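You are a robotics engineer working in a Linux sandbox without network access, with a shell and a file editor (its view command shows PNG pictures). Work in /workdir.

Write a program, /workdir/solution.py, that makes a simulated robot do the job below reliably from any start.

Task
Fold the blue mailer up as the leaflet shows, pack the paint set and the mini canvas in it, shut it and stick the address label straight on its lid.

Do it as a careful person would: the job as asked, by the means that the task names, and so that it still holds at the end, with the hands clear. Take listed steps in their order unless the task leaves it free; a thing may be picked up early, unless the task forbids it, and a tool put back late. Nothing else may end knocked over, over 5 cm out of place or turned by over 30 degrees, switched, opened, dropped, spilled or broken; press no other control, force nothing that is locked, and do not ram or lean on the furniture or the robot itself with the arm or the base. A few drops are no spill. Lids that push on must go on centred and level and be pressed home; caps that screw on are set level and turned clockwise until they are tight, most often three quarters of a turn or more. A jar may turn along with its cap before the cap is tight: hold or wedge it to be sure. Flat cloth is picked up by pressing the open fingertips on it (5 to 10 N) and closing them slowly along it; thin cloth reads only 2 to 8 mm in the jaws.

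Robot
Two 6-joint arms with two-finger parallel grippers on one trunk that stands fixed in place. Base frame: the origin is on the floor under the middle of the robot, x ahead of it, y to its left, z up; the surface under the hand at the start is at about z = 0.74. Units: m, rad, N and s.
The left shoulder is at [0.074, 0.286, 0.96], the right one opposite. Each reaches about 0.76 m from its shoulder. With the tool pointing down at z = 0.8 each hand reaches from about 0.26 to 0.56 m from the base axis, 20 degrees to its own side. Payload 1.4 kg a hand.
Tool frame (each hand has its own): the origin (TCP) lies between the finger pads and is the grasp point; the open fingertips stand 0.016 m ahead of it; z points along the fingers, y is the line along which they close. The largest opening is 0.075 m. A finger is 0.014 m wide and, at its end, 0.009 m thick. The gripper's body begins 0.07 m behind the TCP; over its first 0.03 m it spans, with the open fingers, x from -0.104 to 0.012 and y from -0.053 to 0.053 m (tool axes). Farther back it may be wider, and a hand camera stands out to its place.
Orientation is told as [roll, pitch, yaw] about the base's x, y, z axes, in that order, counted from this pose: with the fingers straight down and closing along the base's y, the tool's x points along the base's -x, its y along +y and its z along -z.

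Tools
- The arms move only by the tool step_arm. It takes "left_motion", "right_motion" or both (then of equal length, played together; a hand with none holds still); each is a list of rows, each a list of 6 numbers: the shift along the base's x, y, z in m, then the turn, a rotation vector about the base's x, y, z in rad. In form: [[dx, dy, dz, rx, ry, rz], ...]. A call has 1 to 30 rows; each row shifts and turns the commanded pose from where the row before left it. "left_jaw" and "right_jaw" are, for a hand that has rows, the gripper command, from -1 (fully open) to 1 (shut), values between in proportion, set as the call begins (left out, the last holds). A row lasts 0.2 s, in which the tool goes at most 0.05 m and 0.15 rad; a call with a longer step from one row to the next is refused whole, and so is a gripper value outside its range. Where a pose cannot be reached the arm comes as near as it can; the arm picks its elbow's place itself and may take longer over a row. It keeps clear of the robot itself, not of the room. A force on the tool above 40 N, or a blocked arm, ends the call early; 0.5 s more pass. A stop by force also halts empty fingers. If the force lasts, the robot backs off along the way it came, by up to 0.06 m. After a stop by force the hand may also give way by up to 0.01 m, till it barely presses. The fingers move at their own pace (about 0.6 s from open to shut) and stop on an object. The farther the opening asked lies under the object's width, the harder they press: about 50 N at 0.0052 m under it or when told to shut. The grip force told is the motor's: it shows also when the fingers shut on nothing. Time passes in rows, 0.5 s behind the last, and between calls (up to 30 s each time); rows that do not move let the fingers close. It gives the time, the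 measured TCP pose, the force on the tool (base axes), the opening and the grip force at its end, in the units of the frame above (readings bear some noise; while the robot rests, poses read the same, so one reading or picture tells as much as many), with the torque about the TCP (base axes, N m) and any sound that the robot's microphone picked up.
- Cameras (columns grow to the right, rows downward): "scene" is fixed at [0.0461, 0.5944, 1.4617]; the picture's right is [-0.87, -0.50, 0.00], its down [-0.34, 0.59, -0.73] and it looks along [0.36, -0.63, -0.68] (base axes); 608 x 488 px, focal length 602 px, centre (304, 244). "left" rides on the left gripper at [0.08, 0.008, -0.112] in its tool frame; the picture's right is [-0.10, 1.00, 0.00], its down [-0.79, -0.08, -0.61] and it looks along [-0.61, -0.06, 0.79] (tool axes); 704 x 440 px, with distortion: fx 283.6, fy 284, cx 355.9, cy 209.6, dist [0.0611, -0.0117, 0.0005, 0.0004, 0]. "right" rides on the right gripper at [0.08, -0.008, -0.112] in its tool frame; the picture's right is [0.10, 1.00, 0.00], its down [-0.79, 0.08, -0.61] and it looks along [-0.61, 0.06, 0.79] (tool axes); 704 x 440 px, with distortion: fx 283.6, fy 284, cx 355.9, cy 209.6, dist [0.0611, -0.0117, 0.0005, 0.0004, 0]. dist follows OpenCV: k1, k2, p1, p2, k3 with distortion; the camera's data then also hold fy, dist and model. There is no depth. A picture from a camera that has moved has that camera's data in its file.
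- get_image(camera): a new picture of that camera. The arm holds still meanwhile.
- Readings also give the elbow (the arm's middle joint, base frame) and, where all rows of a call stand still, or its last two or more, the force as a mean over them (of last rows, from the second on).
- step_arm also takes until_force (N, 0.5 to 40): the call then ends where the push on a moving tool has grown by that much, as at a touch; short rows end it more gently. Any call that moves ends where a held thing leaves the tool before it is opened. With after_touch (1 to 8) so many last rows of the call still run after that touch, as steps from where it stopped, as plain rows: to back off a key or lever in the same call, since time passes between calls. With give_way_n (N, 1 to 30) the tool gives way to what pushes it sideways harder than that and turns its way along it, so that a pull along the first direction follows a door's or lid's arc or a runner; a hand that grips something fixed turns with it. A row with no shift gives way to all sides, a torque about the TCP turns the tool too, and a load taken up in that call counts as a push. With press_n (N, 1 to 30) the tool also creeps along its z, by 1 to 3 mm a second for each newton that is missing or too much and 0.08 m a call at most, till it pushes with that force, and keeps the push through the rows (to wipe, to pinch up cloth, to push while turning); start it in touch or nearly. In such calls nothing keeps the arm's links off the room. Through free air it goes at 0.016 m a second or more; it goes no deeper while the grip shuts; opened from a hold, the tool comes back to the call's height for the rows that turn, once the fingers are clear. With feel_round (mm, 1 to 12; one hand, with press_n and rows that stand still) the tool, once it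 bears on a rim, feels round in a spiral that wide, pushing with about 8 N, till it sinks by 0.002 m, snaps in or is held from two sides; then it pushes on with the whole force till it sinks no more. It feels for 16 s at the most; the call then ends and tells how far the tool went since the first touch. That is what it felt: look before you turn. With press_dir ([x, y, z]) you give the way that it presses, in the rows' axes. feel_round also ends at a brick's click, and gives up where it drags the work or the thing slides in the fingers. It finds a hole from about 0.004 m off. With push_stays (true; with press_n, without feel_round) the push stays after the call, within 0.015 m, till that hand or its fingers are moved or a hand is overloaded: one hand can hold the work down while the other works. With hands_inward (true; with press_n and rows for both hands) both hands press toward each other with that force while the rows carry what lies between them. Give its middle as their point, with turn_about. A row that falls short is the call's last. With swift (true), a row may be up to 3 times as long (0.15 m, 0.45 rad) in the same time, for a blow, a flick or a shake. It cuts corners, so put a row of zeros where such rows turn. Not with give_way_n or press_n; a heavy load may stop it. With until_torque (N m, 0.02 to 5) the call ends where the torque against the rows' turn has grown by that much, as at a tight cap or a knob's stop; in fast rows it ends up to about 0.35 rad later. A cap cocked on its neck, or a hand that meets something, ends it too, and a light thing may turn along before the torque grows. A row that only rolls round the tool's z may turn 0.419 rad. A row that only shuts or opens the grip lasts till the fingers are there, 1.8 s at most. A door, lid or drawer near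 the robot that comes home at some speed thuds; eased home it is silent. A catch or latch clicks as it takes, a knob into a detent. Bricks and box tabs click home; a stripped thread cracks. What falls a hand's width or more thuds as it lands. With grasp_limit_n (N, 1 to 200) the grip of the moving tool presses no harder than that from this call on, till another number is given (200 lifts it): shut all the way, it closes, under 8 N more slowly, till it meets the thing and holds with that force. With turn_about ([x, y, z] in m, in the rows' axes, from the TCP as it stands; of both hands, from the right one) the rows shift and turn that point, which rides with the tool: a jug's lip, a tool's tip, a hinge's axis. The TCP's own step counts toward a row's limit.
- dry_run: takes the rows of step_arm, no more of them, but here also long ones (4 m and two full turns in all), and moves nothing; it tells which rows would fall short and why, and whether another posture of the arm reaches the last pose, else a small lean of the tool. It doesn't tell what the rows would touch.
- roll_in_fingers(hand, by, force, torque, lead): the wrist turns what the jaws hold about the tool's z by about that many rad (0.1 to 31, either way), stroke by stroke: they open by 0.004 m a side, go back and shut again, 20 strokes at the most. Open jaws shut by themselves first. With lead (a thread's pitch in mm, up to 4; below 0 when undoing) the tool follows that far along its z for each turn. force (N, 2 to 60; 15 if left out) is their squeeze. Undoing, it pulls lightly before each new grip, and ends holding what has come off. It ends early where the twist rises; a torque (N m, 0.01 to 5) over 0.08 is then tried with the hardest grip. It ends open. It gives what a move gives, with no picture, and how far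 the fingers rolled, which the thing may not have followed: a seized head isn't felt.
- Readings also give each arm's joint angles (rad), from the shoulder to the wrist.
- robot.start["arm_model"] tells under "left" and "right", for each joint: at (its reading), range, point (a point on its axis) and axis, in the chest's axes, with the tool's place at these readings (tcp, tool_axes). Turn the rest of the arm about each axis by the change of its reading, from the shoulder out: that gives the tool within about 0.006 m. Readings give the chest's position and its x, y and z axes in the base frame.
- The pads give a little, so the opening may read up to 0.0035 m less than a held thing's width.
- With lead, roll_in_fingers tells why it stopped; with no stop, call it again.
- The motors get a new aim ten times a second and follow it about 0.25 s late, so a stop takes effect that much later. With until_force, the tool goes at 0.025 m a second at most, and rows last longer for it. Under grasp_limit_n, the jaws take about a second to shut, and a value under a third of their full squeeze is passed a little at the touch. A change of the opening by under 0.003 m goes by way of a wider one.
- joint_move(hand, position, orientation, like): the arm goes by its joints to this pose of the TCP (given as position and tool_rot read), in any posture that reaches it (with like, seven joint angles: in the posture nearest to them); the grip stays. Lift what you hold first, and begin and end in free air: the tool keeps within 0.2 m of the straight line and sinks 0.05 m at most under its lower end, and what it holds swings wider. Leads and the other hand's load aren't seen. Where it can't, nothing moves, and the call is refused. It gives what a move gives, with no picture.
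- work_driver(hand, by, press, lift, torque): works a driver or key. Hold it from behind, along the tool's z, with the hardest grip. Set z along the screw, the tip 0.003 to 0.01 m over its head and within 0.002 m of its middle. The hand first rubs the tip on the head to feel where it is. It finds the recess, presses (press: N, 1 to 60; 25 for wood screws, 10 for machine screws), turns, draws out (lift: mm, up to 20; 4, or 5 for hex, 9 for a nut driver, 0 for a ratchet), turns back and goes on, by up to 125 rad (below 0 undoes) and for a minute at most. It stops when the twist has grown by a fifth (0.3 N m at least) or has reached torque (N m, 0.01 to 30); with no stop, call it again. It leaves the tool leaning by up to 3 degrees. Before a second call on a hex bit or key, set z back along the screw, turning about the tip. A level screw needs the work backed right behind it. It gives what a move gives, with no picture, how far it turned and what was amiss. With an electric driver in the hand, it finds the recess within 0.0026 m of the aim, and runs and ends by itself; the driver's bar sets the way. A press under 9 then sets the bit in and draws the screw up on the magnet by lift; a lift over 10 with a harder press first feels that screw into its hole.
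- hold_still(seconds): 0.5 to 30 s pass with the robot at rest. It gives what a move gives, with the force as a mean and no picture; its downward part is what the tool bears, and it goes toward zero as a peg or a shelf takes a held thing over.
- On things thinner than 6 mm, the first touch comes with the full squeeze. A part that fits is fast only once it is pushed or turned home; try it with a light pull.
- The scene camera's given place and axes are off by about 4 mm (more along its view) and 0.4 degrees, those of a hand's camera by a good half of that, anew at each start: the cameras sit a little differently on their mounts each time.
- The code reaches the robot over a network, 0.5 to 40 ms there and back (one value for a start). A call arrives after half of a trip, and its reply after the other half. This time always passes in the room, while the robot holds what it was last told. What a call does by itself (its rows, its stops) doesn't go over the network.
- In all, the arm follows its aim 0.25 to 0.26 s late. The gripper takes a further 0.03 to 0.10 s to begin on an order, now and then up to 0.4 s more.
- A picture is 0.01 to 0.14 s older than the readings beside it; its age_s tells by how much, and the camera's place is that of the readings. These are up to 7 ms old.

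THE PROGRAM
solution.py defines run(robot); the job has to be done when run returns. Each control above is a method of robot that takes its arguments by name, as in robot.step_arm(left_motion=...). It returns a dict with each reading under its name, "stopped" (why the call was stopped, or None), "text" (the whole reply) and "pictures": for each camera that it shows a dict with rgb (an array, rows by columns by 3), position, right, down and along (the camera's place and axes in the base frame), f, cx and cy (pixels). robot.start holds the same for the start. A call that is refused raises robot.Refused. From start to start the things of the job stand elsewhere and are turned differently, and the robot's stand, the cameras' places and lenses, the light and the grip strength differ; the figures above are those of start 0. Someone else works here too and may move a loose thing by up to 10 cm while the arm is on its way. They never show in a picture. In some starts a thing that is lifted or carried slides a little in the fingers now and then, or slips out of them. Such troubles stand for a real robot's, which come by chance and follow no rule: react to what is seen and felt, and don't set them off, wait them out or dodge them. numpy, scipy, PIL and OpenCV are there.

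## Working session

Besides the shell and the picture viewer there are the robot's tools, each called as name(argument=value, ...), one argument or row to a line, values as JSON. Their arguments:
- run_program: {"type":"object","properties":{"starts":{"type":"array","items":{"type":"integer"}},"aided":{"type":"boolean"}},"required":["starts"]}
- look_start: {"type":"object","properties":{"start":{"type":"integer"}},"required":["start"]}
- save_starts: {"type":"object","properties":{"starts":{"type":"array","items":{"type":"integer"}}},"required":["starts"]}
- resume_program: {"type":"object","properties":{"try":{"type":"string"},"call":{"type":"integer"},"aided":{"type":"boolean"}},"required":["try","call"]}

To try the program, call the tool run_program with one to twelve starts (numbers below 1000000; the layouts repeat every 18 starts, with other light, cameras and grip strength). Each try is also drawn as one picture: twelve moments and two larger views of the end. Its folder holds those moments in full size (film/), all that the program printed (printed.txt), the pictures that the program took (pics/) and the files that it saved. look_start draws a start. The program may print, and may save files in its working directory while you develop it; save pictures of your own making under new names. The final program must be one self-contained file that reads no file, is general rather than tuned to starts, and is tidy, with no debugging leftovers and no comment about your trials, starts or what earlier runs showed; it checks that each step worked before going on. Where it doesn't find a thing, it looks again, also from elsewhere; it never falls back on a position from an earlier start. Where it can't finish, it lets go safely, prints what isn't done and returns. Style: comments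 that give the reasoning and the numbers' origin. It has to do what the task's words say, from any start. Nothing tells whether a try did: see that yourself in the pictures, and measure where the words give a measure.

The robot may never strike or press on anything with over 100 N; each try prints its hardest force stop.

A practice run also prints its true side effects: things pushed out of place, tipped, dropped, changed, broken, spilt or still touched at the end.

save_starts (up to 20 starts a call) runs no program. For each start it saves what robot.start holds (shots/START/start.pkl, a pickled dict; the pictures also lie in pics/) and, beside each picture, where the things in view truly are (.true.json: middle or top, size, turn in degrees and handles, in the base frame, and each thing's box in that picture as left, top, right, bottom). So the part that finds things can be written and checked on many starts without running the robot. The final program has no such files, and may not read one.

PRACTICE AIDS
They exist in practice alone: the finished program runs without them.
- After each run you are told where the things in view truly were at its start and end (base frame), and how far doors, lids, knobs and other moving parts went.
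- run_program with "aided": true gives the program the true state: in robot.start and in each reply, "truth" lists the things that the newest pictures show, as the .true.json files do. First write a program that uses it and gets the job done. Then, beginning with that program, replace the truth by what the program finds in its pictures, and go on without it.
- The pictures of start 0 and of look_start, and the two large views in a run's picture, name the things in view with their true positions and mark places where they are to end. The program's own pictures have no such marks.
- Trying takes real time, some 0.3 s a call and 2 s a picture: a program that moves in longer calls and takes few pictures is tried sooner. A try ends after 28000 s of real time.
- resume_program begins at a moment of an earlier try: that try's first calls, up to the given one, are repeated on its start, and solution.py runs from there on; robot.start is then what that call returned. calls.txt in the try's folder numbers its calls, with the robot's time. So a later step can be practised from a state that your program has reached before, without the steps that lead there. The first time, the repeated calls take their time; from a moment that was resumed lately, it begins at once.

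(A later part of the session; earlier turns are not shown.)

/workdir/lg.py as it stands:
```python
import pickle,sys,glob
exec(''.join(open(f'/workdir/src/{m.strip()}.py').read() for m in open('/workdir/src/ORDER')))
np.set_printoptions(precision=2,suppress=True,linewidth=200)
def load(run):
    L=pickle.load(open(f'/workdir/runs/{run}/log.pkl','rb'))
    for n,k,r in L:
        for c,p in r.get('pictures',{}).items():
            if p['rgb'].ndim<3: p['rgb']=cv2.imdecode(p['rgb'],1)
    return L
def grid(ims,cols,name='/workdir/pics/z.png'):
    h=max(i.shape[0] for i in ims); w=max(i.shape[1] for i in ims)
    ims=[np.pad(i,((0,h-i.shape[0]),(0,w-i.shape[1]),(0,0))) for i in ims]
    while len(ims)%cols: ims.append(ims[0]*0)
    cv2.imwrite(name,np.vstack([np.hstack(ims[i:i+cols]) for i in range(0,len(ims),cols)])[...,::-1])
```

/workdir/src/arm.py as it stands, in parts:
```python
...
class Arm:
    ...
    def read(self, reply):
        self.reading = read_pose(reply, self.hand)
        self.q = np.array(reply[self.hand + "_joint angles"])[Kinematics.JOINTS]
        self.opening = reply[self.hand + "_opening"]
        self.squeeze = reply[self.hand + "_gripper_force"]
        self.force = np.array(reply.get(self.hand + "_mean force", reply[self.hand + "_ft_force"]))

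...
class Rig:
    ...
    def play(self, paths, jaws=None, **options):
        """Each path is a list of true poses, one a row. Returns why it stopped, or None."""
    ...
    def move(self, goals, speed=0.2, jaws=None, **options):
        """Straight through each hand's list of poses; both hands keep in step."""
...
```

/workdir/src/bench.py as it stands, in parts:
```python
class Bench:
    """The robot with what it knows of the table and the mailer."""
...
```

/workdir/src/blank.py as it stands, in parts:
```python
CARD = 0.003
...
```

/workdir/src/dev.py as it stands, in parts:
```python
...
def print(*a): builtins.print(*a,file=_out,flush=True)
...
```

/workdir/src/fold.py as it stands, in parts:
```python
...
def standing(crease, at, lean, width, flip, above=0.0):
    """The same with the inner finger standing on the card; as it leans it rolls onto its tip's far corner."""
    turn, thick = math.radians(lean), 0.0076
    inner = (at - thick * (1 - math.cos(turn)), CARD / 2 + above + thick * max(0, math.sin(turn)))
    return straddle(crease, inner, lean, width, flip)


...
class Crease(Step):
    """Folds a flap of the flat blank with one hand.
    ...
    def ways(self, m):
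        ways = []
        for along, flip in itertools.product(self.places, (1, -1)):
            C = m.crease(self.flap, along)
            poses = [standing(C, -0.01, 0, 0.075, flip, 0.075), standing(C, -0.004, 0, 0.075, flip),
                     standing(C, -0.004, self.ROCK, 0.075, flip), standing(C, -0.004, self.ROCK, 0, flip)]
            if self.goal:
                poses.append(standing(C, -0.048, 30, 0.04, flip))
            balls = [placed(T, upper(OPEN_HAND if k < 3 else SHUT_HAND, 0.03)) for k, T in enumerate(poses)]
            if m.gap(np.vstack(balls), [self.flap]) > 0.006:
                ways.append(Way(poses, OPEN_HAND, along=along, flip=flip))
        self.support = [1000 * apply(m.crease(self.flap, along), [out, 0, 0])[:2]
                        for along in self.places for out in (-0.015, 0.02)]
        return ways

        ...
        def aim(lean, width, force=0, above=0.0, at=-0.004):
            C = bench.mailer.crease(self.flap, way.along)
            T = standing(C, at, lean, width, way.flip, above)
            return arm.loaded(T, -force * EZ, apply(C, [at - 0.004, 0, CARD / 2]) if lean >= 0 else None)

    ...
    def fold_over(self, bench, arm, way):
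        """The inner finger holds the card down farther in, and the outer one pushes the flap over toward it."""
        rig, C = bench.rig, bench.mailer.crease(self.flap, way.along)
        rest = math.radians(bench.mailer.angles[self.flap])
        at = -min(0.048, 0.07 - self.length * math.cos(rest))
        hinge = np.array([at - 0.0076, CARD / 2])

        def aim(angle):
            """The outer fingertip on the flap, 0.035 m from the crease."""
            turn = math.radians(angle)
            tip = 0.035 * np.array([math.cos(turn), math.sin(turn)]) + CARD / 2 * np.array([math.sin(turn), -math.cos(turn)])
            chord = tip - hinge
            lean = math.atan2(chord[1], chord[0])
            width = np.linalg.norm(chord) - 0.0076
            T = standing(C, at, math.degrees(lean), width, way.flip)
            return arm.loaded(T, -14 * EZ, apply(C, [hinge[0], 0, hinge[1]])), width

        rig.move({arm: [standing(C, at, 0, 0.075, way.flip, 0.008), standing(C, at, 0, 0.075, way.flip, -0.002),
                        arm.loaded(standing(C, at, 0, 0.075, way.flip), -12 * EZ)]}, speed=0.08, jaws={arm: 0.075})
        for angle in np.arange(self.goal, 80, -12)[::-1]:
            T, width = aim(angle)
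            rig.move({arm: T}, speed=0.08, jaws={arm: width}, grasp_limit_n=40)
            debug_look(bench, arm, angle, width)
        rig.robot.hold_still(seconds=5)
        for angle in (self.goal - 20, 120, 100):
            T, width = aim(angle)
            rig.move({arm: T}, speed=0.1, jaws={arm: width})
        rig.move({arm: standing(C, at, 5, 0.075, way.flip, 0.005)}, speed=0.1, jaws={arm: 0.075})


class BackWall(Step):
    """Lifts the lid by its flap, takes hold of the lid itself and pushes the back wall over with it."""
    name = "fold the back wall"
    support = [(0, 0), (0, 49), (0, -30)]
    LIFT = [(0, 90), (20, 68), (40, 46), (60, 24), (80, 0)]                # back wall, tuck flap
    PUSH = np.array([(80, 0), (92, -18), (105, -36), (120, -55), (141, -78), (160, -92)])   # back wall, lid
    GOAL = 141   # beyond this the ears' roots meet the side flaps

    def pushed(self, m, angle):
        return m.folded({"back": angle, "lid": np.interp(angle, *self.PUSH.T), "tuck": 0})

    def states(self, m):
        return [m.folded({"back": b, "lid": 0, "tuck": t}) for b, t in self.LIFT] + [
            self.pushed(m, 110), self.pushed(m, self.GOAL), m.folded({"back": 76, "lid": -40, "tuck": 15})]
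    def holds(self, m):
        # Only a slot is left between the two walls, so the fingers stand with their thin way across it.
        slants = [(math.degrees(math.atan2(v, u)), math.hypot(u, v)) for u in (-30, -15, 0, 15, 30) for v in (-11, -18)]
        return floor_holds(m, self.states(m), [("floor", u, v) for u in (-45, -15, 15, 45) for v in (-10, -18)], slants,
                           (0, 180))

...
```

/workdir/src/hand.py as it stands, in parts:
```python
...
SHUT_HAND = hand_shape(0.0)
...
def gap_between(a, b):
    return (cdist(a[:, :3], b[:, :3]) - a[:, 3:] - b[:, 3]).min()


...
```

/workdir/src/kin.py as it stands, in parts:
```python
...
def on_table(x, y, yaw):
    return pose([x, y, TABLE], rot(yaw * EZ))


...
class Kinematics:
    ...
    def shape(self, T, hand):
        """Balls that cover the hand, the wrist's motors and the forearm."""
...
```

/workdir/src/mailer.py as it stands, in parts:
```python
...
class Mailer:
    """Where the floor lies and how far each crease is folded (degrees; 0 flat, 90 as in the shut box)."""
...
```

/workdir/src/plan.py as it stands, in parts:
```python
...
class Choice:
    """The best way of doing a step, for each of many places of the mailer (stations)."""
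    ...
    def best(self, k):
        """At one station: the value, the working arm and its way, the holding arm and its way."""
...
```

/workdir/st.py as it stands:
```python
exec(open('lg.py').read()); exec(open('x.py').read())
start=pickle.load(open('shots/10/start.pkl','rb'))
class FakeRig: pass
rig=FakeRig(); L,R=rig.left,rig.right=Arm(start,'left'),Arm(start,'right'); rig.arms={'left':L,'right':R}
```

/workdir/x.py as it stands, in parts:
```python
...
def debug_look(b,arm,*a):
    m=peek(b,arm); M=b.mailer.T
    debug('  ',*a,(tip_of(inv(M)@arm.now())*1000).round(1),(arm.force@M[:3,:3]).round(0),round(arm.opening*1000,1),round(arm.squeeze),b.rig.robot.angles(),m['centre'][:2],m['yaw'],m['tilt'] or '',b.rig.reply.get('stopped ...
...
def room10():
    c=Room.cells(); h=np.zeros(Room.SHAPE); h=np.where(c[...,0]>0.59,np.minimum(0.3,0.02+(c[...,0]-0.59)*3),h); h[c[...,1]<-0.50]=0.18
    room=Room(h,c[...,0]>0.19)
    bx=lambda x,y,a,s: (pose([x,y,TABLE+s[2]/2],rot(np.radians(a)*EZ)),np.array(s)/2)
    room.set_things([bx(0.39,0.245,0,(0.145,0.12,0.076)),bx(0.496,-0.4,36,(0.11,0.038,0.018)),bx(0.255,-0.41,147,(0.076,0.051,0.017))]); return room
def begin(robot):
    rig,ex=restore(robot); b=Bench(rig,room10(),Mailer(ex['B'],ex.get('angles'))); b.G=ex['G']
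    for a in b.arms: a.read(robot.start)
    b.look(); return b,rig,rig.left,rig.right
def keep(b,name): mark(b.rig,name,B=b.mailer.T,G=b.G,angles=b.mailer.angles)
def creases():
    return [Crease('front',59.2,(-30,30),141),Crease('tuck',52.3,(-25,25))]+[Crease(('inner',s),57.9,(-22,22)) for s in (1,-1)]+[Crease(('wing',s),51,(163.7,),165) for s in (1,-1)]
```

```bash
cd /workdir; cat x_old.py; cat e36.py
```

```text
def sync(a): a.command,a.aim=a.reading,a.now()
def ang(robot,*names): return [robot.truth.get('blue mailer '+n,{'now':-1})['now'] for n in names]
class X:
    """experiment helper"""
    def __init__(s,rig,B): s.rig=rig; s.B=B; s.cams=['scene']
    def bt(s,p,z,y): return s.B@tool(np.array(p,float)/1000,np.array(z,float),np.array(y,float))
    def st(s,a):
        T=inv(s.B)@a.now(); return (tip_of(T)*1000).round(1), (a.force@s.B[:3,:3]).round(0), round(a.opening*1000,1)
    def show(s,t,*arms,cam=None):
        r=s.rig.robot; n0=r.n
        for c in ([cam] if cam else s.cams): s.rig.look(c)
        for v in r.truth.values():
            if v['n']>n0: v['n']=r.n
        m=r.truth['blue mailer']
        print(t,*[v for a in arms for v in s.st(a)],r.angles(),m['centre'][:2],m['yaw'],m['tilt'] or '','' if m['n']==r.n else 'OLD')
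    def truth(s):
        m=s.rig.robot.truth['blue mailer']; yaw=np.radians(m['yaw'])
        if np.cos(yaw)*s.B[0,0]+np.sin(yaw)*s.B[1,0]<0: yaw+=np.pi
        return on_table(*m['centre'][:2],yaw)
    def tie(s): s.G=s.B@inv(s.truth())
    def update(s):
        if s.rig.robot.truth['blue mailer']['centre'][0]: s.B=s.G@s.truth()
def low(axes,opening=0):
    """how far the tip block's lowest corner is under the tip's middle"""
    c=np.array([(x,y*(0.0085+opening/2),0) for x in (-0.006,0.007) for y in (-1,1)])
    return -(c@axes.T)[:,2].min()
def short(n):
    w=n[12:].split(); s={'left':-1,'right':1}.get(w[0])
    k=' '.join(w[1:] if s else w); k={'front wall':'front','back wall':'back','tuck flap':'tuck','lid wing':'wing','outer wall':'outer','wall top':'top','inner wall':'inner'}.get(k,k)
    return (k,s) if s else k
def true_angles(robot): return {n:0.0 for n in PANELS}|KNOWN|{short(n):t['now'] for n,t in robot.truth.items() if 'now' in t}
KNOWN={}
def room(rig,goals,hand=None):
    n=max(len(g) for g in goals.values()); o=[]
    for k in range(n):
        P={a:g[min(k,len(g)-1)] for a,g in goals.items()}
        r=[a.room(T) for a,T in P.items()]
        if len(P)==2: r.append(gap_between(*[a.kin.shape(T,SHUT_HAND) for a,T in P.items()]))
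        o.append(r)
    return (np.min(o,0)*1000).round()
def axb(M,lean_v=0,lean_u=0,yaw=0):
    """tool axes in the box frame: yaw, then body leaning toward -v, then toward +u"""
    return M.T[:3,:3]@rot(np.radians(lean_u)*EY)@rot(np.radians(lean_v)*EX)@rot(np.radians(yaw)*EZ)@DOWN
def state(x):
    [x.rig.look(c) for c in x.cams]; x.update(); return Mailer(x.B,true_angles(x.rig.robot))
def carry(x,target):
    rig=x.rig
    for _ in range(3):
        M=state(x); opts=[]
        for arm in (rig.left,rig.right):
            for u in (-35,35):
                for f in (1,-1):
                    for tilt in (0,20,-20):
                        G=grasp_on(M,'front',u,-85,f,tilt); path=[between(M.T,target,s)@inv(M.T)@G for s in np.linspace(0,1,11)]
                        r=np.minimum.accumulate(arm.room(np.array([shifted(G,0.06*EZ)]+path)))[1:]; n=int((r>0.012).sum())
                        if n>1: opts.append((n,r[n-1]-abs(tilt)*0.0005,len(opts),arm,path[:n],(u,f,tilt)))
        n,r,_,arm,path,k=max(opts); G=path[0]; other=rig.left if arm is rig.right else rig.right
        rig.swing({other:parked(other)}); rig.swing({arm:shifted(G,0.06*EZ)},jaws={arm:0.03}); rig.move({arm:G}); rig.grip({arm:0},grasp_limit_n=30)
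        rig.move({arm:[shifted(T,0.002*EZ) for T in path]+[path[-1]]},speed=0.12); rig.grip({arm:0.03},grasp_limit_n=200)
        rig.move({arm:shifted(arm.aim,0.06*EZ)}); x.show(('carried',arm.hand,k,n)); x.update()
        if n==11: return
def lean_axes(M,az,lean,xaz):
    """box frame: flat side facing azimuth xaz, then the wrist leaning toward azimuth az (deg from +u)"""
    return M.T[:3,:3]@rot(np.radians(lean)*rot(np.radians(az)*EZ)@EY)@rot(np.radians(xaz-180)*EZ)@DOWN
def press(rig,arm,H,N,other={}):
    rig.swing({arm:shifted(H,-0.09*H[:3,2])}|other,jaws={arm:0}|{a:0 for a in other}); rig.move({arm:[shifted(H,0.008*EZ),shifted(H,-0.003*EZ),arm.loaded(H,-N*EZ)]},speed=0.08)
def unpress(rig,arm,H): rig.move({arm:[H,shifted(H,-0.09*H[:3,2])]})
def ear_push(M,name,a,r=36,z=14):
    kind,s=name; back=kind=='back ear'; sv=1 if back else -1; m=M.folded({name:a}); mir=lambda d: d if s>0 else 180-d
    if back: az,lean,xaz=np.interp(a,[0,90,140],[-10,-35,-65]),np.interp(a,[0,90,140],[32,22,26]),np.interp(a,[0,140],[185,200])
    else: az,lean,xaz=np.interp(a,[0,90,140],[-60,0,45]),np.interp(a,[0,90,140],[15,10,8]),np.interp(a,[0,90,150],[200,200,240])
    return m.touching(name,s*(85+r),sv*(49+z),lean_axes(M,mir(az),lean,mir(xaz))),m
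def ear(x,arm,name,goal=150):
    rig=x.rig; M=state(x); a0=M.angles[name]
    def P(a,k=1):
        T,m=ear_push(M,name,a); return arm.loaded(T,k*crease_moment(0.054,max(a,0))/0.036*m.way(name,0,0,1)) if k else T
    T0=P(a0-25,0); up=T0[:3,2]*-0.06
    rig.swing({arm:shifted(T0,up+0.02*EZ)},jaws={arm:0}); rig.move({arm:T0},speed=0.12)
    for aa in (np.arange(a0,50,20),(60,75,90),(105,120,135),(goal,)):
        s=rig.move({arm:[P(a) for a in aa]},speed=0.08); x.show((aa[-1],s),arm)
    rig.robot.hold_still(seconds=3); x.show(('held',panel_angle(M,name,arm.now(),100,178)))
    rig.move({arm:[P(a,0.5) for a in (130,110,90)]+[P(65,0)]},speed=0.1); rig.move({arm:shifted(arm.aim,-0.08*arm.aim[:3,2])}); x.show('off')
def begin(robot):
    rig,ex=restore(robot); x=X(rig,ex['B']); x.G=ex['G']; KNOWN.update(ex.get('angles',{})); x.show('start'); x.update(); return rig,rig.left,rig.right,x
def keep(x,name): mark(x.rig,name,B=x.B,G=x.G,angles=true_angles(x.rig.robot))
def panel_angle(M,name,T,lo,hi,face=-1):
    """the angle at which the panel would just touch the fingers at T"""
    for _ in range(12):
        t=(lo+hi)/2; F=M.folded({name:t}).frame(name); p=apply(inv(F)@T,FINGER_EDGES); o=PANELS[name][3]
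        over=((p[:,:2]>=o.min(0))&(p[:,:2]<=o.max(0))).all(1)
        if over.any() and p[over,2].max()>0: lo=t
        else: hi=t
    return round(t,1)
def front(rig,L,R,x,goal=143):
    robot=rig.robot; M=state(x); B=x.B[:3,:3]; ax=lambda l: axb(M,l)
    H=M.touching('floor',-50,8,ax(-35),1); U=55
    rig.swing({L:shifted(H,0.05*EZ),R:with_tip(M.at('front',U,-130,50),ax(0))},jaws={L:0,R:0})
    rig.move({L:[shifted(H,0.008*EZ),shifted(H,-0.003*EZ),L.loaded(H,-18*EZ)],R:[with_tip(M.at('front',U,-125,10),ax(0)),with_tip(M.at('front',U,-125,-1),ax(0))]},speed=0.08)
    def edge(t,lean,F=7,under=0):
        m=M.folded({'front':t}); A=ax(lean)
        T=with_tip(m.at('front',U,-108.2,-0.5)-0.0072*A[:,1]+under/1000*A[:,2],A)
        return R.loaded(T,F*m.way('front',0,1,0)+crease_moment(0.17,t)/0.059*m.way('front',0,0,1))
    def face(t,r=44,load=1,extra=0):
        m=M.folded({'front':t}); lean=np.interp(t,[110,150],[40,20])
        return R.loaded(m.touching('front',U,-49-r,ax(lean)),load*(crease_moment(0.17,t)+extra)/r*1000*(m.way('front',0,0,1)+0.4*m.way('front',0,1,0)))
    rig.move({R:[edge(0,0)]*2},speed=0.03)
    rig.move({R:[edge(t,l,7,u) for t,l,u in ((10,0,0),(20,10,1),(30,25,3),(45,40,8))]+[face(t) for t in (65,80,95,110,125,135)]},speed=0.07)
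    e=0
    for k in range(4):
        rig.move({R:[face(goal,extra=e)]*3},speed=0.05); est=panel_angle(M,'front',R.now(),100,175); x.show(('est',est),R)
        if est>goal-1.5: break
        e+=0.04*(goal-est)
    robot.hold_still(seconds=5); x.show(('est',panel_angle(M,'front',R.now(),100,175)),R)
    rig.move({R:[face(a,load=0.5) for a in (125,110,95)]+[face(70,load=0)]},speed=0.1)
    rig.move({a:shifted(a.aim,0.08*EZ) for a in (L,R)}); x.show('up'); x.update()
def jaws_at(C,inner,lean,width,flip):
    """hand with closing line across the crease; inner = (a,z) of the inner finger's pad tip; lean inward (deg)"""
    R=rot(-np.radians(lean)*EY); out=R@EX; up=R@EZ
    tip=np.array([inner[0],0,inner[1]])+out*width/2
    return C@tool(tip,-up,flip*out)
def pick_flip(arm,C): return max((1,-1),key=lambda f:min(arm.room(jaws_at(C,(0,0),l,0.06,f),OPEN_HAND) for l in (0,45)))
def rock(x,arm,name,along,length,rest=0,N=22,F=11,top=45):
    rig=x.rig; M=state(x); C=M.crease(name,along); f=pick_flip(arm,C); length/=1000
    w=length*np.cos(np.radians(rest))+0.004; w0=min(0.075,w+0.012)
    def P(lean,width,N=0,dz=0,a=-0.004):
        l=np.radians(lean); T=jaws_at(C,(a-0.0076+0.0076*np.cos(l),0.0015+dz+0.0076*max(0,np.sin(l))),lean,width,f)
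        return arm.loaded(T,-N*EZ,at=apply(C,[-0.008,0,0.0015]) if lean>=0 else None) if N else T
    t0=-3.5 if rest<10 else 0; a0=-0.004-(w0-w)/2
    if np.linalg.norm(arm.aim[:3,3]-P(t0,w0)[:3,3])>0.03:
        rig.swing({arm:P(t0,w0,0,0.06,a0)},jaws={arm:w0})
    rig.move({arm:[P(t0,w0,0,0.008,a0),P(t0,w0,0,-0.002,a0),P(t0,w0,N*.7,0,a0)]},speed=0.08,jaws={arm:w0})
    rig.play({arm:[P(t0,w,N*.7)]},jaws={arm:w-0.001},grasp_limit_n=30)
    rig.play({arm:[P(t0,w,N)]*2},jaws={arm:w-0.014},grasp_limit_n=F); w=arm.opening
    rig.move({arm:[P(l,w-0.00012*l,N) for l in np.linspace(0,top,6)]},speed=0.06); x.show(('top',rig.reply[arm.hand+'_gripper_force']),arm)
    w=arm.opening; w1=0.075; rig.play({arm:[P(top,(w+w1)/2,10),P(top,w1,5),P(top,w1,5)]},jaws={arm:w1})
    rig.move({arm:[P(top,w1,0,0.004),P(top/2,w1,0,0.006),P(0,w1,0,0.008)]},speed=0.1); x.show('back',arm)

def gather(x,arm,name,along,length,out=8,verbose=False):
    rig=x.rig; M=state(x); C=M.crease(name,along); f=pick_flip(arm,C); w=length/1000*np.cos(np.radians(M.angles[name]+out))+0.004
    P=lambda w,N,l=0,a=-0.004,dz=0: arm.loaded(jaws_at(C,(a,0.0015+dz+w*max(0,np.sin(np.radians(-l)))),l,w,f),-N*EZ,at=apply(C,[-0.008,0,0.0015]))
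    P=lambda w,N,l=0,a=-0.004,dz=0: arm.loaded(jaws_at(C,(a,0.0015+dz),l,w,f),-N*EZ,at=apply(C,[-0.008,0,0.0015]))
    w=length/1000*np.cos(np.radians(M.angles[name]))+0.004
    rig.move({arm:[P(w+0.008,0,dz=0.004),P(w+0.008,15)]},speed=0.08,jaws={arm:w+0.008})
    for w in np.linspace(w-0.008,0.003,5):
        rig.play({arm:[P(w,15,a=-0.004+0.0025*(w<0.01))]*2},jaws={arm:w if w>0.004 else 0},grasp_limit_n=20)
        if verbose: x.show(round(w*1000),arm); print('   ',rig.reply[arm.hand+'_gripper_force'])
    return C,f
def grasp_on(M,name,u,v,flip,tilt=0):
    """jaws shut on a panel, tips at (u,v), the hand lying in the panel's plane beyond its free edge, tilted in that plane"""
    F=M.frame(name); way=PANELS[name][2]
    return tool(M.at(name,u,v),-F[:3,:3]@rot(np.radians(tilt)*EZ)@way,flip*F[:3,2])
def link_path(M,flip,U=0):
    A=[grasp_on(M.folded({'back':b,'lid':0,'tuck':t}),'tuck',U,209,flip) for b,t in ((0,90),(15,72),(30,48),(45,20),(55,0))]
    seq=((55,0),(70,-18),(85,-32),(100,-45),(115,-57),(130,-68),(143,-78))
    B=[grasp_on(M.folded({'back':b,'lid':l,'tuck':0}),'lid',U,182,flip) for b,l in seq]
    return A,B,seq
def ear_path(M,name,angles,tilt=0,r=33,flat_to_hinge=True):
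    kind,s=name; sv=1 if kind=='back ear' else -1; out=[]
    for a in angles:
        m=M.folded({name:a}); t=np.radians(tilt)
        z=-m.way(name,s*np.sin(t),sv*np.cos(t),0); xt=m.way(name,-s,0,0)*(1 if flat_to_hinge else -1)
        out.append(tool(m.at(name,s*(85+r),sv*76),z,cross(z,xt)))
    return out
def holders(M,us=(-50,0,50),v=-5):
    out=[]
    for u in us:
        for az,lean in [(0,0)]+[(a,l) for a in range(0,360,45) for l in (20,35)]:
            for yaw in (0,90,180,270):
                A=M.T[:3,:3]@rot(np.radians(lean)*rot(np.radians(az)*EZ)@EY)@rot(np.radians(yaw)*EZ)@DOWN
                out.append(((u,az,lean,yaw),M.touching('floor',u,v,A,1)))
    return out
def panel_gap(M,balls,skip=()): return min(M.gap(balls,n) for n in PANELS if n not in skip)
def raise_flap(x,arm,name,along,length,N=20,F=11,top=42):
    """rock until the jaws can shut on the flap"""
    rig=x.rig; M=state(x); C=M.crease(name,along); f=pick_flip(arm,C); length/=1000
    def P(lean,width,N=0,dz=0,a=-0.004):
        l=np.radians(lean); T=jaws_at(C,(a-0.0076+0.0076*np.cos(l),0.0015+dz+0.0076*max(0,np.sin(l))),lean,width,f)
        return arm.loaded(T,-N*EZ,at=apply(C,[-0.008,0,0.0015]) if lean>=0 else None) if N else T
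    rest=M.angles[name]
    for stroke in range(5):
        w=length*np.cos(np.radians(rest))+0.004; w0=min(0.075,w+0.012); t0=-3.5 if rest<10 else 0; a0=-0.004-(w0-w)/2
        if stroke==0: rig.swing({arm:P(t0,w0,0,0.06,a0)},jaws={arm:w0})
        rig.move({arm:[P(t0,w0,0,0.008,a0),P(t0,w0,0,-0.002,a0),P(t0,w0,N*.7,0,a0)]},speed=0.08,jaws={arm:w0})
        rig.play({arm:[P(t0,w,N*.7)]},jaws={arm:w-0.001},grasp_limit_n=30)
        for _ in range(9):
            ask=max(0,w-0.012); rig.play({arm:[P(t0,(w+ask)/2 if rest>25 else w,N*.8)]*2},jaws={arm:ask},grasp_limit_n=F if rest<25 else 16); last,w=w,arm.opening
            if w<0.7*length or (w>last-0.003 and rig.reply[arm.hand+'_gripper_force']>7): break
        print('   w',round(w*1000,1),'rest',round(rest),arm.force)
        if w<0.7*length:
            for w in np.linspace(w,0.003,4)[1:]: rig.play({arm:[P(0,w,10 if w>0.004 else 0,a=-0.004+0.0025*(w<0.004))]*2},jaws={arm:w if w>0.004 else 0},grasp_limit_n=25)
            return C,f
        s=rig.move({arm:[P(l,w-0.00012*l,N) for l in np.linspace(0,top,6)]},speed=0.06); x.show(('top',s,rig.reply[arm.hand+'_gripper_force']),arm)
        held=arm.opening>ask+0.003; w=arm.opening; w1=0.075; rig.play({arm:[P(top,(w+w1)/2,10),P(top,w1,5),P(top,w1,5)]},jaws={arm:w1})
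        rig.move({arm:[P(top,w1,0,0.004),P(top/2,w1,0,0.006),P(0,w1,0,0.008)]},speed=0.1); x.show('back',arm)
        M=state(x); C=M.crease(name,along); rest=M.angles[name]
    raise Trouble('flap')
def link_angles(M,T,depth=0.0738):
    """back wall and lid angles from where the fingertips that hold the lid are"""
    p=apply(inv(M.crease('back')),tip_of(T)); d=np.hypot(p[0],p[2]); a=0.0592
    l=np.arccos(np.clip((d*d-a*a-depth**2)/(2*a*depth),-1,1))
    return np.degrees([np.arctan2(p[2],p[0])+np.arctan2(depth*np.sin(l),a+depth*np.cos(l)),-l])
def backwall(x,L,R,goal=141):
    rig=x.rig; robot=rig.robot
    C,f=raise_flap(x,L,'tuck',0,52.3); rig.grip({L:0},grasp_limit_n=200); x.show('gathered',L)
    M=state(x); f=max((1,-1),key=lambda f:link_path(M,f)[0][0][:3,1]@L.now()[:3,1]); A,Bp,seq=link_path(M,f)
    H=M.touching('floor',-20,-8,axb(M,20),1); print(room(rig,{L:A+Bp,R:[H]}))
    rig.swing({R:shifted(H,-0.11*H[:3,2])}); rig.move({R:[shifted(H,-0.01*H[:3,2]),shifted(H,-0.003*EZ),R.loaded(H,-16*EZ)]},speed=0.08)
    rig.move({L:A},speed=0.1); x.show('A',L)
    rig.grip({L:0.008}); rig.move({L:Bp[0]},speed=0.06); rig.grip({L:0}); x.show('gripped',L)
    depth=np.linalg.norm(apply(inv(M.crease('back')),tip_of(L.now()))[[0,2]])-0.0592+0.001; V=108.2+1000*depth; print('V',V)
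    lid=lambda b: np.interp(b,*np.array(seq+((160,-92),)).T)
    def G(b,l=None,bias=0):
        m=M.folded({'back':b,'lid':lid(b) if l is None else l,'tuck':0}); return turn_about(m.at('lid',0,V+10),m.way('lid',-1,0,0),np.radians(bias))@grasp_on(m,'lid',0,V,f)
    def ld(b,k=0.7,bias=0):
        l=lid(b); m=M.folded({'back':b,'lid':l}); Mb=crease_moment(0.17,b); Ml=crease_moment(0.157,-l) if l<-13 else 0.008*-l
        n=(Mb+Ml)/0.059; ax=min(25,n/max(0.3,np.sin(np.radians(-l))))*min(1,-l/30)
        sh=(n-ax*np.sin(np.radians(-l)))/np.cos(np.radians(l)) if l>-60 else 0
        F=k*(ax*m.way('lid',0,-1,0)+sh*m.way('lid',0,0,1))
        return L.loaded(G(b,bias=bias),F,at=m.at('lid',0,108.2),torque=k*m.way('lid',-1,0,0)*Ml)
    rig.move({L:[shifted(G(55),-0.004*G(55)[:3,2]),shifted(G(55,bias=22),-0.004*G(55)[:3,2])]},speed=0.08); x.show('bias',L)
    rig.move({L:[ld(70,bias=15),ld(85,bias=8)]},speed=0.06); x.show('85',L)
    b=120; rig.move({L:[ld(b) for b in (100,110,120)]},speed=0.06)
    for k in range(5):
        est=link_angles(M,L.now(),depth); x.show((b,est),L)
        if est[0]>goal-2: break
        b+=0.8*(goal-est[0]); rig.move({L:[ld(b)]*2},speed=0.06)
    robot.hold_still(seconds=5); x.show(('held',link_angles(M,L.now(),depth)),L)
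    rig.move({L:[G(b) for b in (130,110,90)]},speed=0.08)
    rig.grip({L:0.02}); rig.move({L:shifted(L.aim,-0.10*L.aim[:3,2])}); rig.move({R:[H,shifted(H,-0.09*H[:3,2])]}); x.show('up'); x.update()
def holder(M,arm,spots,worker,path,hand=SHUT_HAND,Ms=None):
    """best pose for pressing at one of the spots (panel,u,v)"""
    Ms=Ms or [M]; wb=worker.kin.shape(np.array(path),hand).reshape(-1,4); opts=[]
    for name,u,v in spots:
        for az,lean in [(0,0)]+[(a,l) for a in range(0,360,45) for l in (15,30)]:
            for xaz in range(0,360,45):
                H=M.touching(name,u,v,lean_axes(M,az,lean,xaz),1); r=arm.room(np.array([H,shifted(H,-0.1*H[:3,2])])).min()
                if r>0.012: opts.append((r,name,u,v,az,lean,xaz,H))
    best=None
    for r,name,*k,H in sorted(opts,key=lambda o:o[5]):
        b=placed(H,SHUT_HAND); g=min(panel_gap(m,b[b[:,2]>TABLE+0.012],()) for m in Ms)
        if g<0.004: continue
        sc=min(r,0.03,gap_between(wb,arm.kin.shape(H,SHUT_HAND)),3*g)-0.0002*k[3]
        if best is None or sc>best[0]: best=(sc,name,k,H)
        if sc>0.025: break
    print('holder',best[:3]); return best[3]
def main(robot):
    rig,L,R,x=begin(robot)
    carry(x,on_table(0.34,-0.105,np.radians(-25)))
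    x.cams=['scene','left']; rig.swing({R:parked(R)},jaws={R:0})
    C,f=raise_flap(x,L,'tuck',0,52.3); rig.grip({L:0},grasp_limit_n=200); x.show('gathered',L)
    M=state(x); f=max((1,-1),key=lambda f:grasp_on(M.folded({'tuck':90}),'tuck',0,207,f)[:3,1]@L.now()[:3,1])
    def G(b,l,lean,Mo=None):
        m=M.folded({'back':b,'lid':l,'tuck':90+lean-b-l}); T=grasp_on(m,'tuck',0,207,f)
        if Mo is None: return T
        ax=m.way('lid',1,0,0); p=m.at('lid',0,203); J=np.array([cross(ax,p-m.at('back',0,49)),cross(ax,p-m.at('lid',0,108.2))])
        F=np.linalg.solve(J.T@J+1e-5*np.eye(3),J.T@(np.array(Mo[:2])-Mo[2])); print('  F',F@M.T[:3,:3])
        return L.loaded(T,F,at=p,torque=ax*Mo[2])
    H=M.touching('floor',-20,-8,axb(M,20),1)
    rig.swing({R:shifted(H,-0.11*H[:3,2])}); rig.move({R:[shifted(H,-0.01*H[:3,2]),shifted(H,-0.003*EZ),R.loaded(H,-20*EZ+3*M.way('floor',0,1,0))]},speed=0.08)
    keep(x,'m')
    rig.move({L:[G(20,0,0),G(40,0,0)]},speed=0.1); x.show('lifted',L,R)
    rig.move({L:[G(20,0,-15),G(4,-4,-25)]},speed=0.1); x.show('down',L,R)
    for b,l,lean,Mt in ((12,-19,-25,0),(25,-38,-20,0.1),(45,-62,-10,0.2),(70,-78,0,0.2),(95,-84,0,0.1),(120,-83,10,-0.05),(135,-80,20,-0.1)):
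        s=rig.move({L:G(b,l,lean,0.7*np.array([crease_moment(0.17,b),-crease_moment(0.157,-l),Mt]))},speed=0.06); x.show((b,l,s,link_angles(M,shifted(L.now(),0.004*L.now()[:3,2]),0.0948)),L,R)
    for b,l,lean,Mt in ((110,-85,25,0),(90,-95,35,0.3),(85,-100,42,0.5)):
        s=rig.move({L:G(b,l,lean,0.7*np.array([0.1,-crease_moment(0.157,-l),Mt]))},speed=0.06); x.show((b,l,s,link_angles(M,shifted(L.now(),0.004*L.now()[:3,2]),0.0948)),L,R)
    robot.hold_still(seconds=4)
    rig.move({L:[G(82,-70,15),G(80,-50,15)]},speed=0.08); x.show('back',L)
    rig.grip({L:0.03}); rig.move({L:shifted(L.aim,-0.07*L.aim[:3,2])}); rig.move({R:[H,shifted(H,-0.09*H[:3,2])]}); x.show('up'); x.update(); keep(x,'c')
```

View /workdir/start0/pics/000_scene.png

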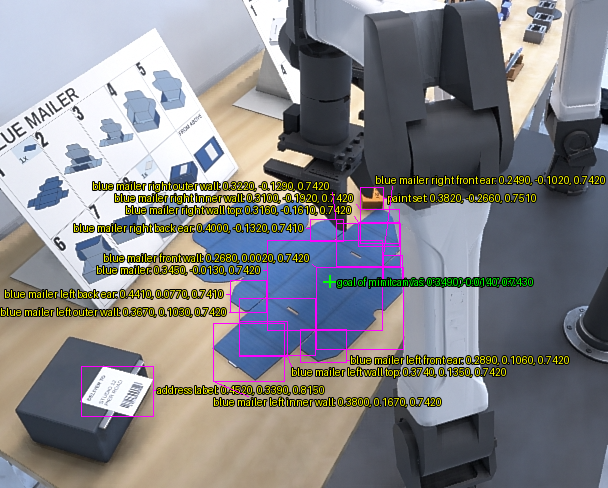

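```bash
cd /workdir; python3 - <<'E'
import re
p='src/fold.py'; s=open(p).read()
s=s.replace("PUSH = np.array([(80, 0), (92, -18), (105, -36), (120, -55), (141, -78), (160, -92)])","PUSH = np.array([(80, 0), (92, -20), (105, -40), (120, -62), (141, -88), (160, -102)])")
s=s.replace("for u in (-30, -15, 0, 15, 30) for v in (-11, -18)]","for u in (-20, -10, 0, 10, 20) for v in (-15, -21)]")
s=s.replace("for u in (-45, -15, 15, 45) for v in (-10, -18)]","for u in (-45, -25, 0, 25, 45) for v in (-8, -14, -20)]")
open(p,'w').write(s)
E
cat > t8.py <<'E'
exec(open('st.py').read())
for wing in (66,88):
  ang={'front':78,'tuck':66,('inner',1):66,('inner',-1):66,('wing',1):wing,('wing',-1):wing}
  b=Bench(rig,room10(),Mailer(on_table(0.34,-0.105,np.radians(-25)),ang))
  s=BackWall(); c=Choice(s,b,b.mailer.T[None]); print(len(c.ways),len(c.holds),c.space,c.work[...,0]*1000,(c.hold[...,0]>0.01).sum(1),c.best(0)[0])
  S=b.mailer.T
  for w,v in zip(c.ways,c.work[0,:,0]):
    if v>0.005:
      o=[(round(1000*min(gap_between(x,R.kin.shape(S@h.poses[-1],SHUT_HAND)) for x in L.kin.shape(S@w.poses,w.shape))),round(1000*hv),h.key) for h,hv in zip(c.holds,c.hold[1,:,0]) if hv>0.005]
      print(w.u,w.flip,w.tilt,round(v*1000),sorted(o)[-3:])
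E
python3 t8.py
```

```text
12 16 [0.02] [[ -91.55  -82.87 -109.57   12.21 -102.     12.74  -93.57  -84.08 -108.42 -100.   -102.     14.  ]
 [-100.   -102.   -102.   -100.   -102.   -102.   -100.   -102.   -102.   -100.   -102.   -102.  ]] [2 6] 0.01273885889351368
-25 -1 0 12 [(20, 12, (('floor', -25, -14), (-90.0, 15.0), 180)), (20, 14, (('floor', 0, -14), (-123.69006752597979, 18.027756377319946), 180)), (21, 10, (('floor', 25, -14), (-143.13010235415598, 25.0), 180))]
-25 -1 20 13 [(19, 12, (('floor', -25, -14), (-90.0, 15.0), 180)), (21, 14, (('floor', 0, -14), (-123.69006752597979, 18.027756377319946), 180)), (22, 10, (('floor', 25, -14), (-143.13010235415598, 25.0), 180))]
25 -1 20 14 [(17, 14, (('floor', 0, -14), (-123.69006752597979, 18.027756377319946), 180)), (18, 11, (('floor', -45, -14), (-90.0, 15.0), 180)), (18, 12, (('floor', -25, -14), (-90.0, 15.0), 180))]
12 12 [0.02] [[ -91.55  -82.87 -109.57   12.21 -102.     12.74  -93.57  -84.08 -108.42 -100.   -102.     14.  ]
 [-100.   -102.   -102.   -100.   -102.   -102.   -100.   -102.   -102.   -100.   -102.   -102.  ]] [1 4] 0.011745965706386122
-25 -1 0 12 [(20, 10, (('floor', 0, -14), (-143.13010235415598, 25.0), 180)), (20, 11, (('floor', -45, -14), (-90.0, 15.0), 180)), (20, 12, (('floor', -25, -14), (-90.0, 15.0), 180))]
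-25 -1 20 13 [(19, 11, (('floor', -45, -14), (-90.0, 15.0), 180)), (19, 11, (('floor', -25, -14), (-123.69006752597979, 18.027756377319946), 180)), (19, 12, (('floor', -25, -14), (-90.0, 15.0), 180))]
25 -1 20 14 [(17, 10, (('floor', 0, -14), (-143.13010235415598, 25.0), 180)), (18, 11, (('floor', -45, -14), (-90.0, 15.0), 180)), (18, 12, (('floor', -25, -14), (-90.0, 15.0), 180))]
```

```bash
cd /workdir; python3 - <<'E'
p='x.py'; s=open(p).read()
s=s.replace("[Crease(('wing',s),51,(163.7,),165) for s in (1,-1)]","[Crease(('wing',s),51,(163.7,),165 if s>0 else None) for s in (1,-1)]")
open(p,'w').write(s)
E
cat > e37.py <<'E'
def main(robot):
    b,rig,L,R=begin(robot)
    b.do(creases()); keep(b,'b')
    b.do([BackWall()]); keep(b,'c')
E
./b e37 036_start10 a
```

```text
resume 036_start10 69
```

resume_program(
  try="036_start10",
  call=69,
  aided=true,
)

```text
start 10: the program ran to its end; ended at 288 s after 178 calls; force stops 0; side effects: post mailer lid is still touched; post mailer flap is still touched; picture: runs/055_start10/film.png
truly, at the start (base frame, m): blue mailer middle [0.41, -0.138, 0.742], turned -11.0 degrees; paint set middle [0.496, -0.4, 0.749], turned 36.0 degrees; blue mailer inside top [0.411, -0.134, 0.743], turned -11.0 degrees; mini canvas middle [0.255, -0.41, 0.748], turned 147.0 degrees; address label middle [0.353, 0.245, 0.815], turned -90.0 degrees; blue mailer left back ear middle [0.32, -0.042, 0.742], turned to -0.0 degrees (shut 90.0, open 0.0); blue mailer left front ear middle [0.291, -0.193, 0.742], turned to -0.0 degrees (shut 90.0, open 0.0); blue mailer left lid wing middle [0.343, 0.033, 0.742], turned to -0.0 degrees (shut 90.0, open 0.0); blue mailer left wall top middle [0.262, -0.109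, 0.742], turned to -0.0 degrees (shut 90.0, open 0.0); blue mailer left inner wall middle [0.23, -0.103, 0.742], turned to -0.0 degrees (shut 90.0, open 0.0); blue mailer left outer wall middle [0.294, -0.116, 0.742], turned to -0.0 degrees (shut 90.0, open 0.0); blue mailer front wall middle [0.395, -0.215, 0.742], turned to -0.0 degrees (shut 90.0, open 0.0); blue mailer back wall middle [0.425, -0.061, 0.742], turned to -0.0 degrees (shut 90.0, open 0.0); blue mailer lid middle [0.44, 0.014, 0.742], turned to -0.0 degrees (shut 90.0, open 0.0); blue mailer tuck flap middle [0.454, 0.086, 0.742], turned to 0.0 degrees (shut 90.0, open 0.0); blue mailer right front ear middle [0.499, -0.234, 0.742], turned to -0.0 degrees (shut 90.0, open 0.0)
truly, at the end (base frame, m): blue mailer middle [0.346, -0.142, 0.742], turned -2.0 degrees; paint set middle [0.496, -0.4, 0.749], turned 36.0 degrees; blue mailer inside top [0.346, -0.138, 0.743], turned -2.0 degrees; mini canvas middle [0.255, -0.41, 0.748], turned 147.0 degrees; address label middle [0.353, 0.245, 0.815], turned -90.0 degrees; blue mailer tuck flap middle [0.351, 0.044, 0.764], turned to 128.3 degrees (shut 90.0, open 0.0); blue mailer lid middle [0.35, 0.014, 0.743], turned to 1.4 degrees (shut 90.0, open 0.0); blue mailer left lid wing middle [0.252, 0.016, 0.743], turned to 0.7 degrees (shut 90.0, open 0.0); blue mailer right lid wing middle [0.425, 0.011, 0.764], turned to 95.9 degrees (shut 90.0, open 0.0); blue mailer back wall middle [0.348, -0.063, 0.742], turned to -0.1 degrees (shut 90.0, open 0.0); blue mailer left back ear middle [0.242, -0.062, 0.742], turned to 0.6 degrees (shut 90.0, open 0.0); blue mailer right back ear middle [0.454, -0.068, 0.742], turned to 0.6 degrees (shut 90.0, open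 0.0); label feeder middle [0.401, 0.245, 0.777], turned -90.0 degrees; blue mailer left outer wall middle [0.228, -0.139, 0.742], turned to 0.0 degrees (shut 90.0, open 0.0); blue mailer left wall top middle [0.195, -0.138, 0.742], turned to -0.1 degrees (shut 90.0, open 0.0); blue mailer right outer wall middle [0.464, -0.145, 0.742], turned to 0.1 degrees (shut 90.0, open 0.0)
truly, parts that move: blue mailer left back ear turns from 90 (shut) to 0 (open) degrees: -0 at the start, -0 to 0.7 on the way, 0.6 at the end; blue mailer left front ear turns from 90 (shut) to 0 (open) degrees: -0 at the start, -1.3 to -0 on the way, -1.3 at the end; blue mailer left lid wing turns from 90 (shut) to 0 (open) degrees: -0 at the start, -0 to 0.7 on the way, 0.7 at the end; blue mailer left wall top turns from 90 (shut) to 0 (open) degrees: -0 at the start, -0.1 to -0 on the way, -0.1 at the end; blue mailer left inner wall turns from 90 (shut) to 0 (open) degrees: -0 at the start, -0 to -0 on the way, -0 at the end; blue mailer left outer wall turns from 90 (shut) to 0 (open) degrees: -0 at the start, -0 to 0.5 on the way, 0 at the end; blue mailer front wall turns from 90 (shut) to 0 (open) degrees: -0 at the start, -0 to 134.6 on the way, 73.8 at the end; blue mailer back wall turns from 90 (shut) to 0 (open) degrees: -0 at the start, -0.1 to 1.3 on the way, -0.1 at the end
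EXC
```

```bash
cd /workdir; ./o
```

```text
## runs/055_start10
   look  [0.345, -0.136] -1.0  
-- crease the front flap right {'cost': 0.0, 'along': 30, 'flip': -1} None
   look fw=20 [0.345, -0.139] -1.0  
   look fw=31 [0.344, -0.139] -1.0  
   look fw=66 [0.344, -0.139] -1.0  
   81 0.061 [ 29.8 -28.7  18. ] [ 0. -0. 18.] 61.1 0 fw=96 [0.344, -0.14] -1.0  
   93 0.055 [ 29.7 -24.9  18.1] [ 1. -0. 18.] 54.5 0 fw=104 [0.344, -0.14] -1.0  
   105 0.049 [ 29.3 -21.7  18.1] [ 1. -2. 18.] 48.0 0 fw=111 [0.344, -0.14] -1.0  
   117 0.042 [ 29.4 -18.9  17.1] [-0. -2. 16.] 41.7 0 fw=118 [0.344, -0.14] -1.0  
   129 0.034 [ 29.3 -16.4  15.2] [ 0. -2. 15.] 33.9 0 fw=125 [0.344, -0.14] -1.0  
   141 0.027 [ 29.2 -15.   13.9] [ 7.  3. 13.] 25.3 1 fw=135 [0.344, -0.14] -1.0  
   look fw=74 [0.343, -0.138] -1.0  
-- crease the wing flap left {'cost': 0.0, 'along': 163.7, 'flip': 1} None
   look rlw=23 [0.344, -0.137] -2.0  
   look rlw=35 [0.344, -0.138] -2.0  
   look rlw=67 [0.342, -0.137] -2.0  
   81 0.063 [ 51.2 166.7  15.6] [ 0. -2. 17.] 62.6 0 rlw=95 [0.342, -0.137] -2.0  
   93 0.057 [ 47.8 166.2  16.1] [ 0. -2. 17.] 56.6 0 rlw=103 [0.342, -0.137] -2.0  
   105 0.05 [ 44.2 165.5  15.8] [ 2. -2. 17.] 50.1 0 rlw=112 [0.343, -0.137] -2.0  
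   117 0.043 [ 41.  165.2  14.1] [ 1. -1. 16.] 42.4 0 rlw=121 [0.343, -0.137] -2.0  
   129 0.036 [ 38.5 164.7  12.5] [ 1. -1. 16.] 35.5 0 rlw=129 [0.344, -0.137] -2.0  
   141 0.029 [ 36.8 165.4  10. ] [-1. -0. 15.] 27.4 0 rlw=143 [0.344, -0.137] -2.0  
   153 0.022 [ 35.9 165.9   7.8] [ 1. -0. 14.] 21.7 0 rlw=153 [0.344, -0.137] -2.0  
   165 0.016 [ 36.1 165.7   4.3] [-0.  1. 16.] 16.0 0 rlw=165 [0.344, -0.137] -2.0  
   look rlw=97 [0.344, -0.137] -2.0  
-- crease the tuck flap right {'cost': 0.0, 'along': -25, 'flip': 1} None
   look tf=22 [0.347, -0.136] -1.0  
   look tf=34 [0.347, -0.137] -1.0  
   look tf=48 [0.348, -0.138] -1.0  
Traceback (most recent call last):
  File "solution.py", line 1478, in run
    try: main(rec)
         ~~~~^^^^^
  File "solution.py", line 1519, in main
    b.do(creases()); keep(b,'b')
    ~~~~^^^^^^^^^^^
  File "solution.py", line 1166, in do
    step.run(self, arm, way, holder, hold)
    ~~~~~~~~^^^^^^^^^^^^^^^^^^^^^^^^^^^^^^
  File "solution.py", line 1294, in run
    rig.move({arm: [aim(lean, CARD, 10) for lean in (20, 0, -15)]}, speed=0.1)
    ~~~~~~~~^^^^^^^^^^^^^^^^^^^^^^^^^^^^^^^^^^^^^^^^^^^^^^^^^^^^^^^^^^^^^^^^^^
  File "solution.py", line 455, in move
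    return self.play(paths, jaws, **options)
           ~~~~~~~~~^^^^^^^^^^^^^^^^^^^^^^^^
  File "solution.py", line 424, in play
    raise Trouble(f"the {arm.hand} hand can't reach {np.round(target[:3, 3], 3)} {found}")
<run_path>.Trouble: the right hand can't reach [0.33 0.07 0.76] [0.91  nan  nan  nan 1.72 0.94]
```

```bash
cd /workdir; python3 - <<'E'
p='src/fold.py'; s=open(p).read()
s=s.replace("""                rig.move({arm: [aim(lean, CARD, 10) for lean in (20, 0, -15)]}, speed=0.1)
                rig.play({arm: [aim(-15, 0.03, 0, 0.008, -0.012)] * 2}, {arm: 0.03})
                rig.move({arm: aim(0, 0.075, 0, 0.008, -0.03)}, jaws={arm: 0.075})
""","""                rig.move({arm: [aim(20, CARD, 10), aim(0, CARD, 2)]}, speed=0.1)
                rig.play({arm: [aim(0, 0.075, 0, above, -0.0375) for above in (0.002, 0.008, 0.008)]}, {arm: 0.075})
""")
s=s.replace("standing(C, -0.004, self.ROCK, 0, flip)]","standing(C, -0.004, self.ROCK, 0, flip),\n                     standing(C, -0.004, 0, 0, flip)]")
s=s.replace("            debug_look(bench, arm, angle, width)\n","")
open(p,'w').write(s)
p='x.py'; s=open(p).read()
s=s.replace("(-30,30),141)","(-30,30),147)")
open(p,'w').write(s)
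E
./b e37 036_start10 a
```

```text
resume 036_start10 69
```

resume_program(
  try="036_start10",
  call=69,
  aided=true,
)

```text
start 10: the program ran to its end; ended at 371 s after 232 calls; force stops 5, the hardest at 60 N; side effects: post mailer right side is still touched; picture: runs/056_start10/film.png
truly, at the start (base frame, m): blue mailer middle [0.41, -0.138, 0.742], turned -11.0 degrees; paint set middle [0.496, -0.4, 0.749], turned 36.0 degrees; blue mailer inside top [0.411, -0.134, 0.743], turned -11.0 degrees; mini canvas middle [0.255, -0.41, 0.748], turned 147.0 degrees; address label middle [0.353, 0.245, 0.815], turned -90.0 degrees; blue mailer left back ear middle [0.32, -0.042, 0.742], turned to -0.0 degrees (shut 90.0, open 0.0); blue mailer left front ear middle [0.291, -0.193, 0.742], turned to -0.0 degrees (shut 90.0, open 0.0); blue mailer left lid wing middle [0.343, 0.033, 0.742], turned to -0.0 degrees (shut 90.0, open 0.0); blue mailer left wall top middle [0.262, -0.109, 0.742], turned to -0.0 degrees (shut 90.0, open 0.0); blue mailer left inner wall middle [0.23, -0.103, 0.742], turned to -0.0 degrees (shut 90.0, open 0.0); blue mailer left outer wall middle [0.294, -0.116, 0.742], turned to -0.0 degrees (shut 90.0, open 0.0); blue mailer front wall middle [0.395, -0.215, 0.742], turned to -0.0 degrees (shut 90.0, open 0.0); blue mailer back wall middle [0.425, -0.061, 0.742], turned to -0.0 degrees (shut 90.0, open 0.0); blue mailer lid middle [0.44, 0.014, 0.742], turned to -0.0 degrees (shut 90.0, open 0.0); blue mailer tuck flap middle [0.454, 0.086, 0.742], turned to 0.0 degrees (shut 90.0, open 0.0); blue mailer right front ear middle [0.499, -0.234, 0.742], turned to -0.0 degrees (shut 90.0, open 0.0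)
truly, at the end (base frame, m): blue mailer middle [0.336, -0.16, 0.742], turned -65.0 degrees; paint set middle [0.496, -0.4, 0.749], turned 36.0 degrees; blue mailer inside top [0.34, -0.159, 0.743], turned -65.0 degrees; mini canvas middle [0.255, -0.41, 0.748], turned 147.0 degrees; blue mailer right inner wall middle [0.4, -0.299, 0.775], turned to 48.2 degrees (shut 90.0, open 0.0); blue mailer right wall top middle [0.399, -0.297, 0.744], turned to 41.3 degrees (shut 90.0, open 0.0); blue mailer right outer wall middle [0.385, -0.268, 0.741], turned to -0.1 degrees (shut 90.0, open 0.0); blue mailer right back ear middle [0.45, -0.225, 0.742], turned to 0.7 degrees (shut 90.0, open 0.0); blue mailer right front ear middle [0.33, -0.28, 0.769], turned to -1.5 degrees (shut 90.0, open 0.0); blue mailer right lid wing middle [0.508, -0.163, 0.763], turned to 96.3 degrees (shut 90.0, open 0.0); blue mailer back wall middle [0.408, -0.127, 0.742], turned to 0.1 degrees (shut 90.0, open 0.0); blue mailer front wall middle [0.286, -0.183, 0.77], turned to 77.3 degrees (shut 90.0, open 0.0); blue mailer lid middle [0.477, -0.095, 0.742], turned to 0.0 degrees (shut 90.0, open 0.0); blue mailer tuck flap middle [0.53, -0.071, 0.765], turned to 65.9 degrees (shut 90.0, open 0.0); blue mailer left back ear middle [0.362, -0.032, 0.742], turned to 0.9 degrees (shut 90.0, open 0.0); easel cheek middle [0.331, -0.558, 0.827], turned -90.0 degrees
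truly, parts that move: blue mailer left back ear turns from 90 (shut) to 0 (open) degrees: -0 at the start, -0 to 1 on the way, 0.9 at the end; blue mailer left front ear turns from 90 (shut) to 0 (open) degrees: -0 at the start, -1.7 to 0.1 on the way, -1.1 at the end; blue mailer left lid wing turns from 90 (shut) to 0 (open) degrees: -0 at the start, -0 to 0.8 on the way, 0.8 at the end; blue mailer left wall top turns from 90 (shut) to 0 (open) degrees: -0 at the start, -0.1 to -0 on the way, -0.1 at the end; blue mailer left inner wall turns from 90 (shut) to 0 (open) degrees: -0 at the start, -0.1 to -0 on the way, -0.1 at the end; blue mailer left outer wall turns from 90 (shut) to 0 (open) degrees: -0 at the start, -0 to 0.5 on the way, 0.1 at the end; blue mailer front wall turns from 90 (shut) to 0 (open) degrees: -0 at the start, -0 to 135.4 on the way, 77.3 at the end; blue mailer back wall turns from 90 (shut) to 0 (open) degrees: -0 at the start, -0.1 to 2.3 on the way, 0.1 at the end
EXC
```

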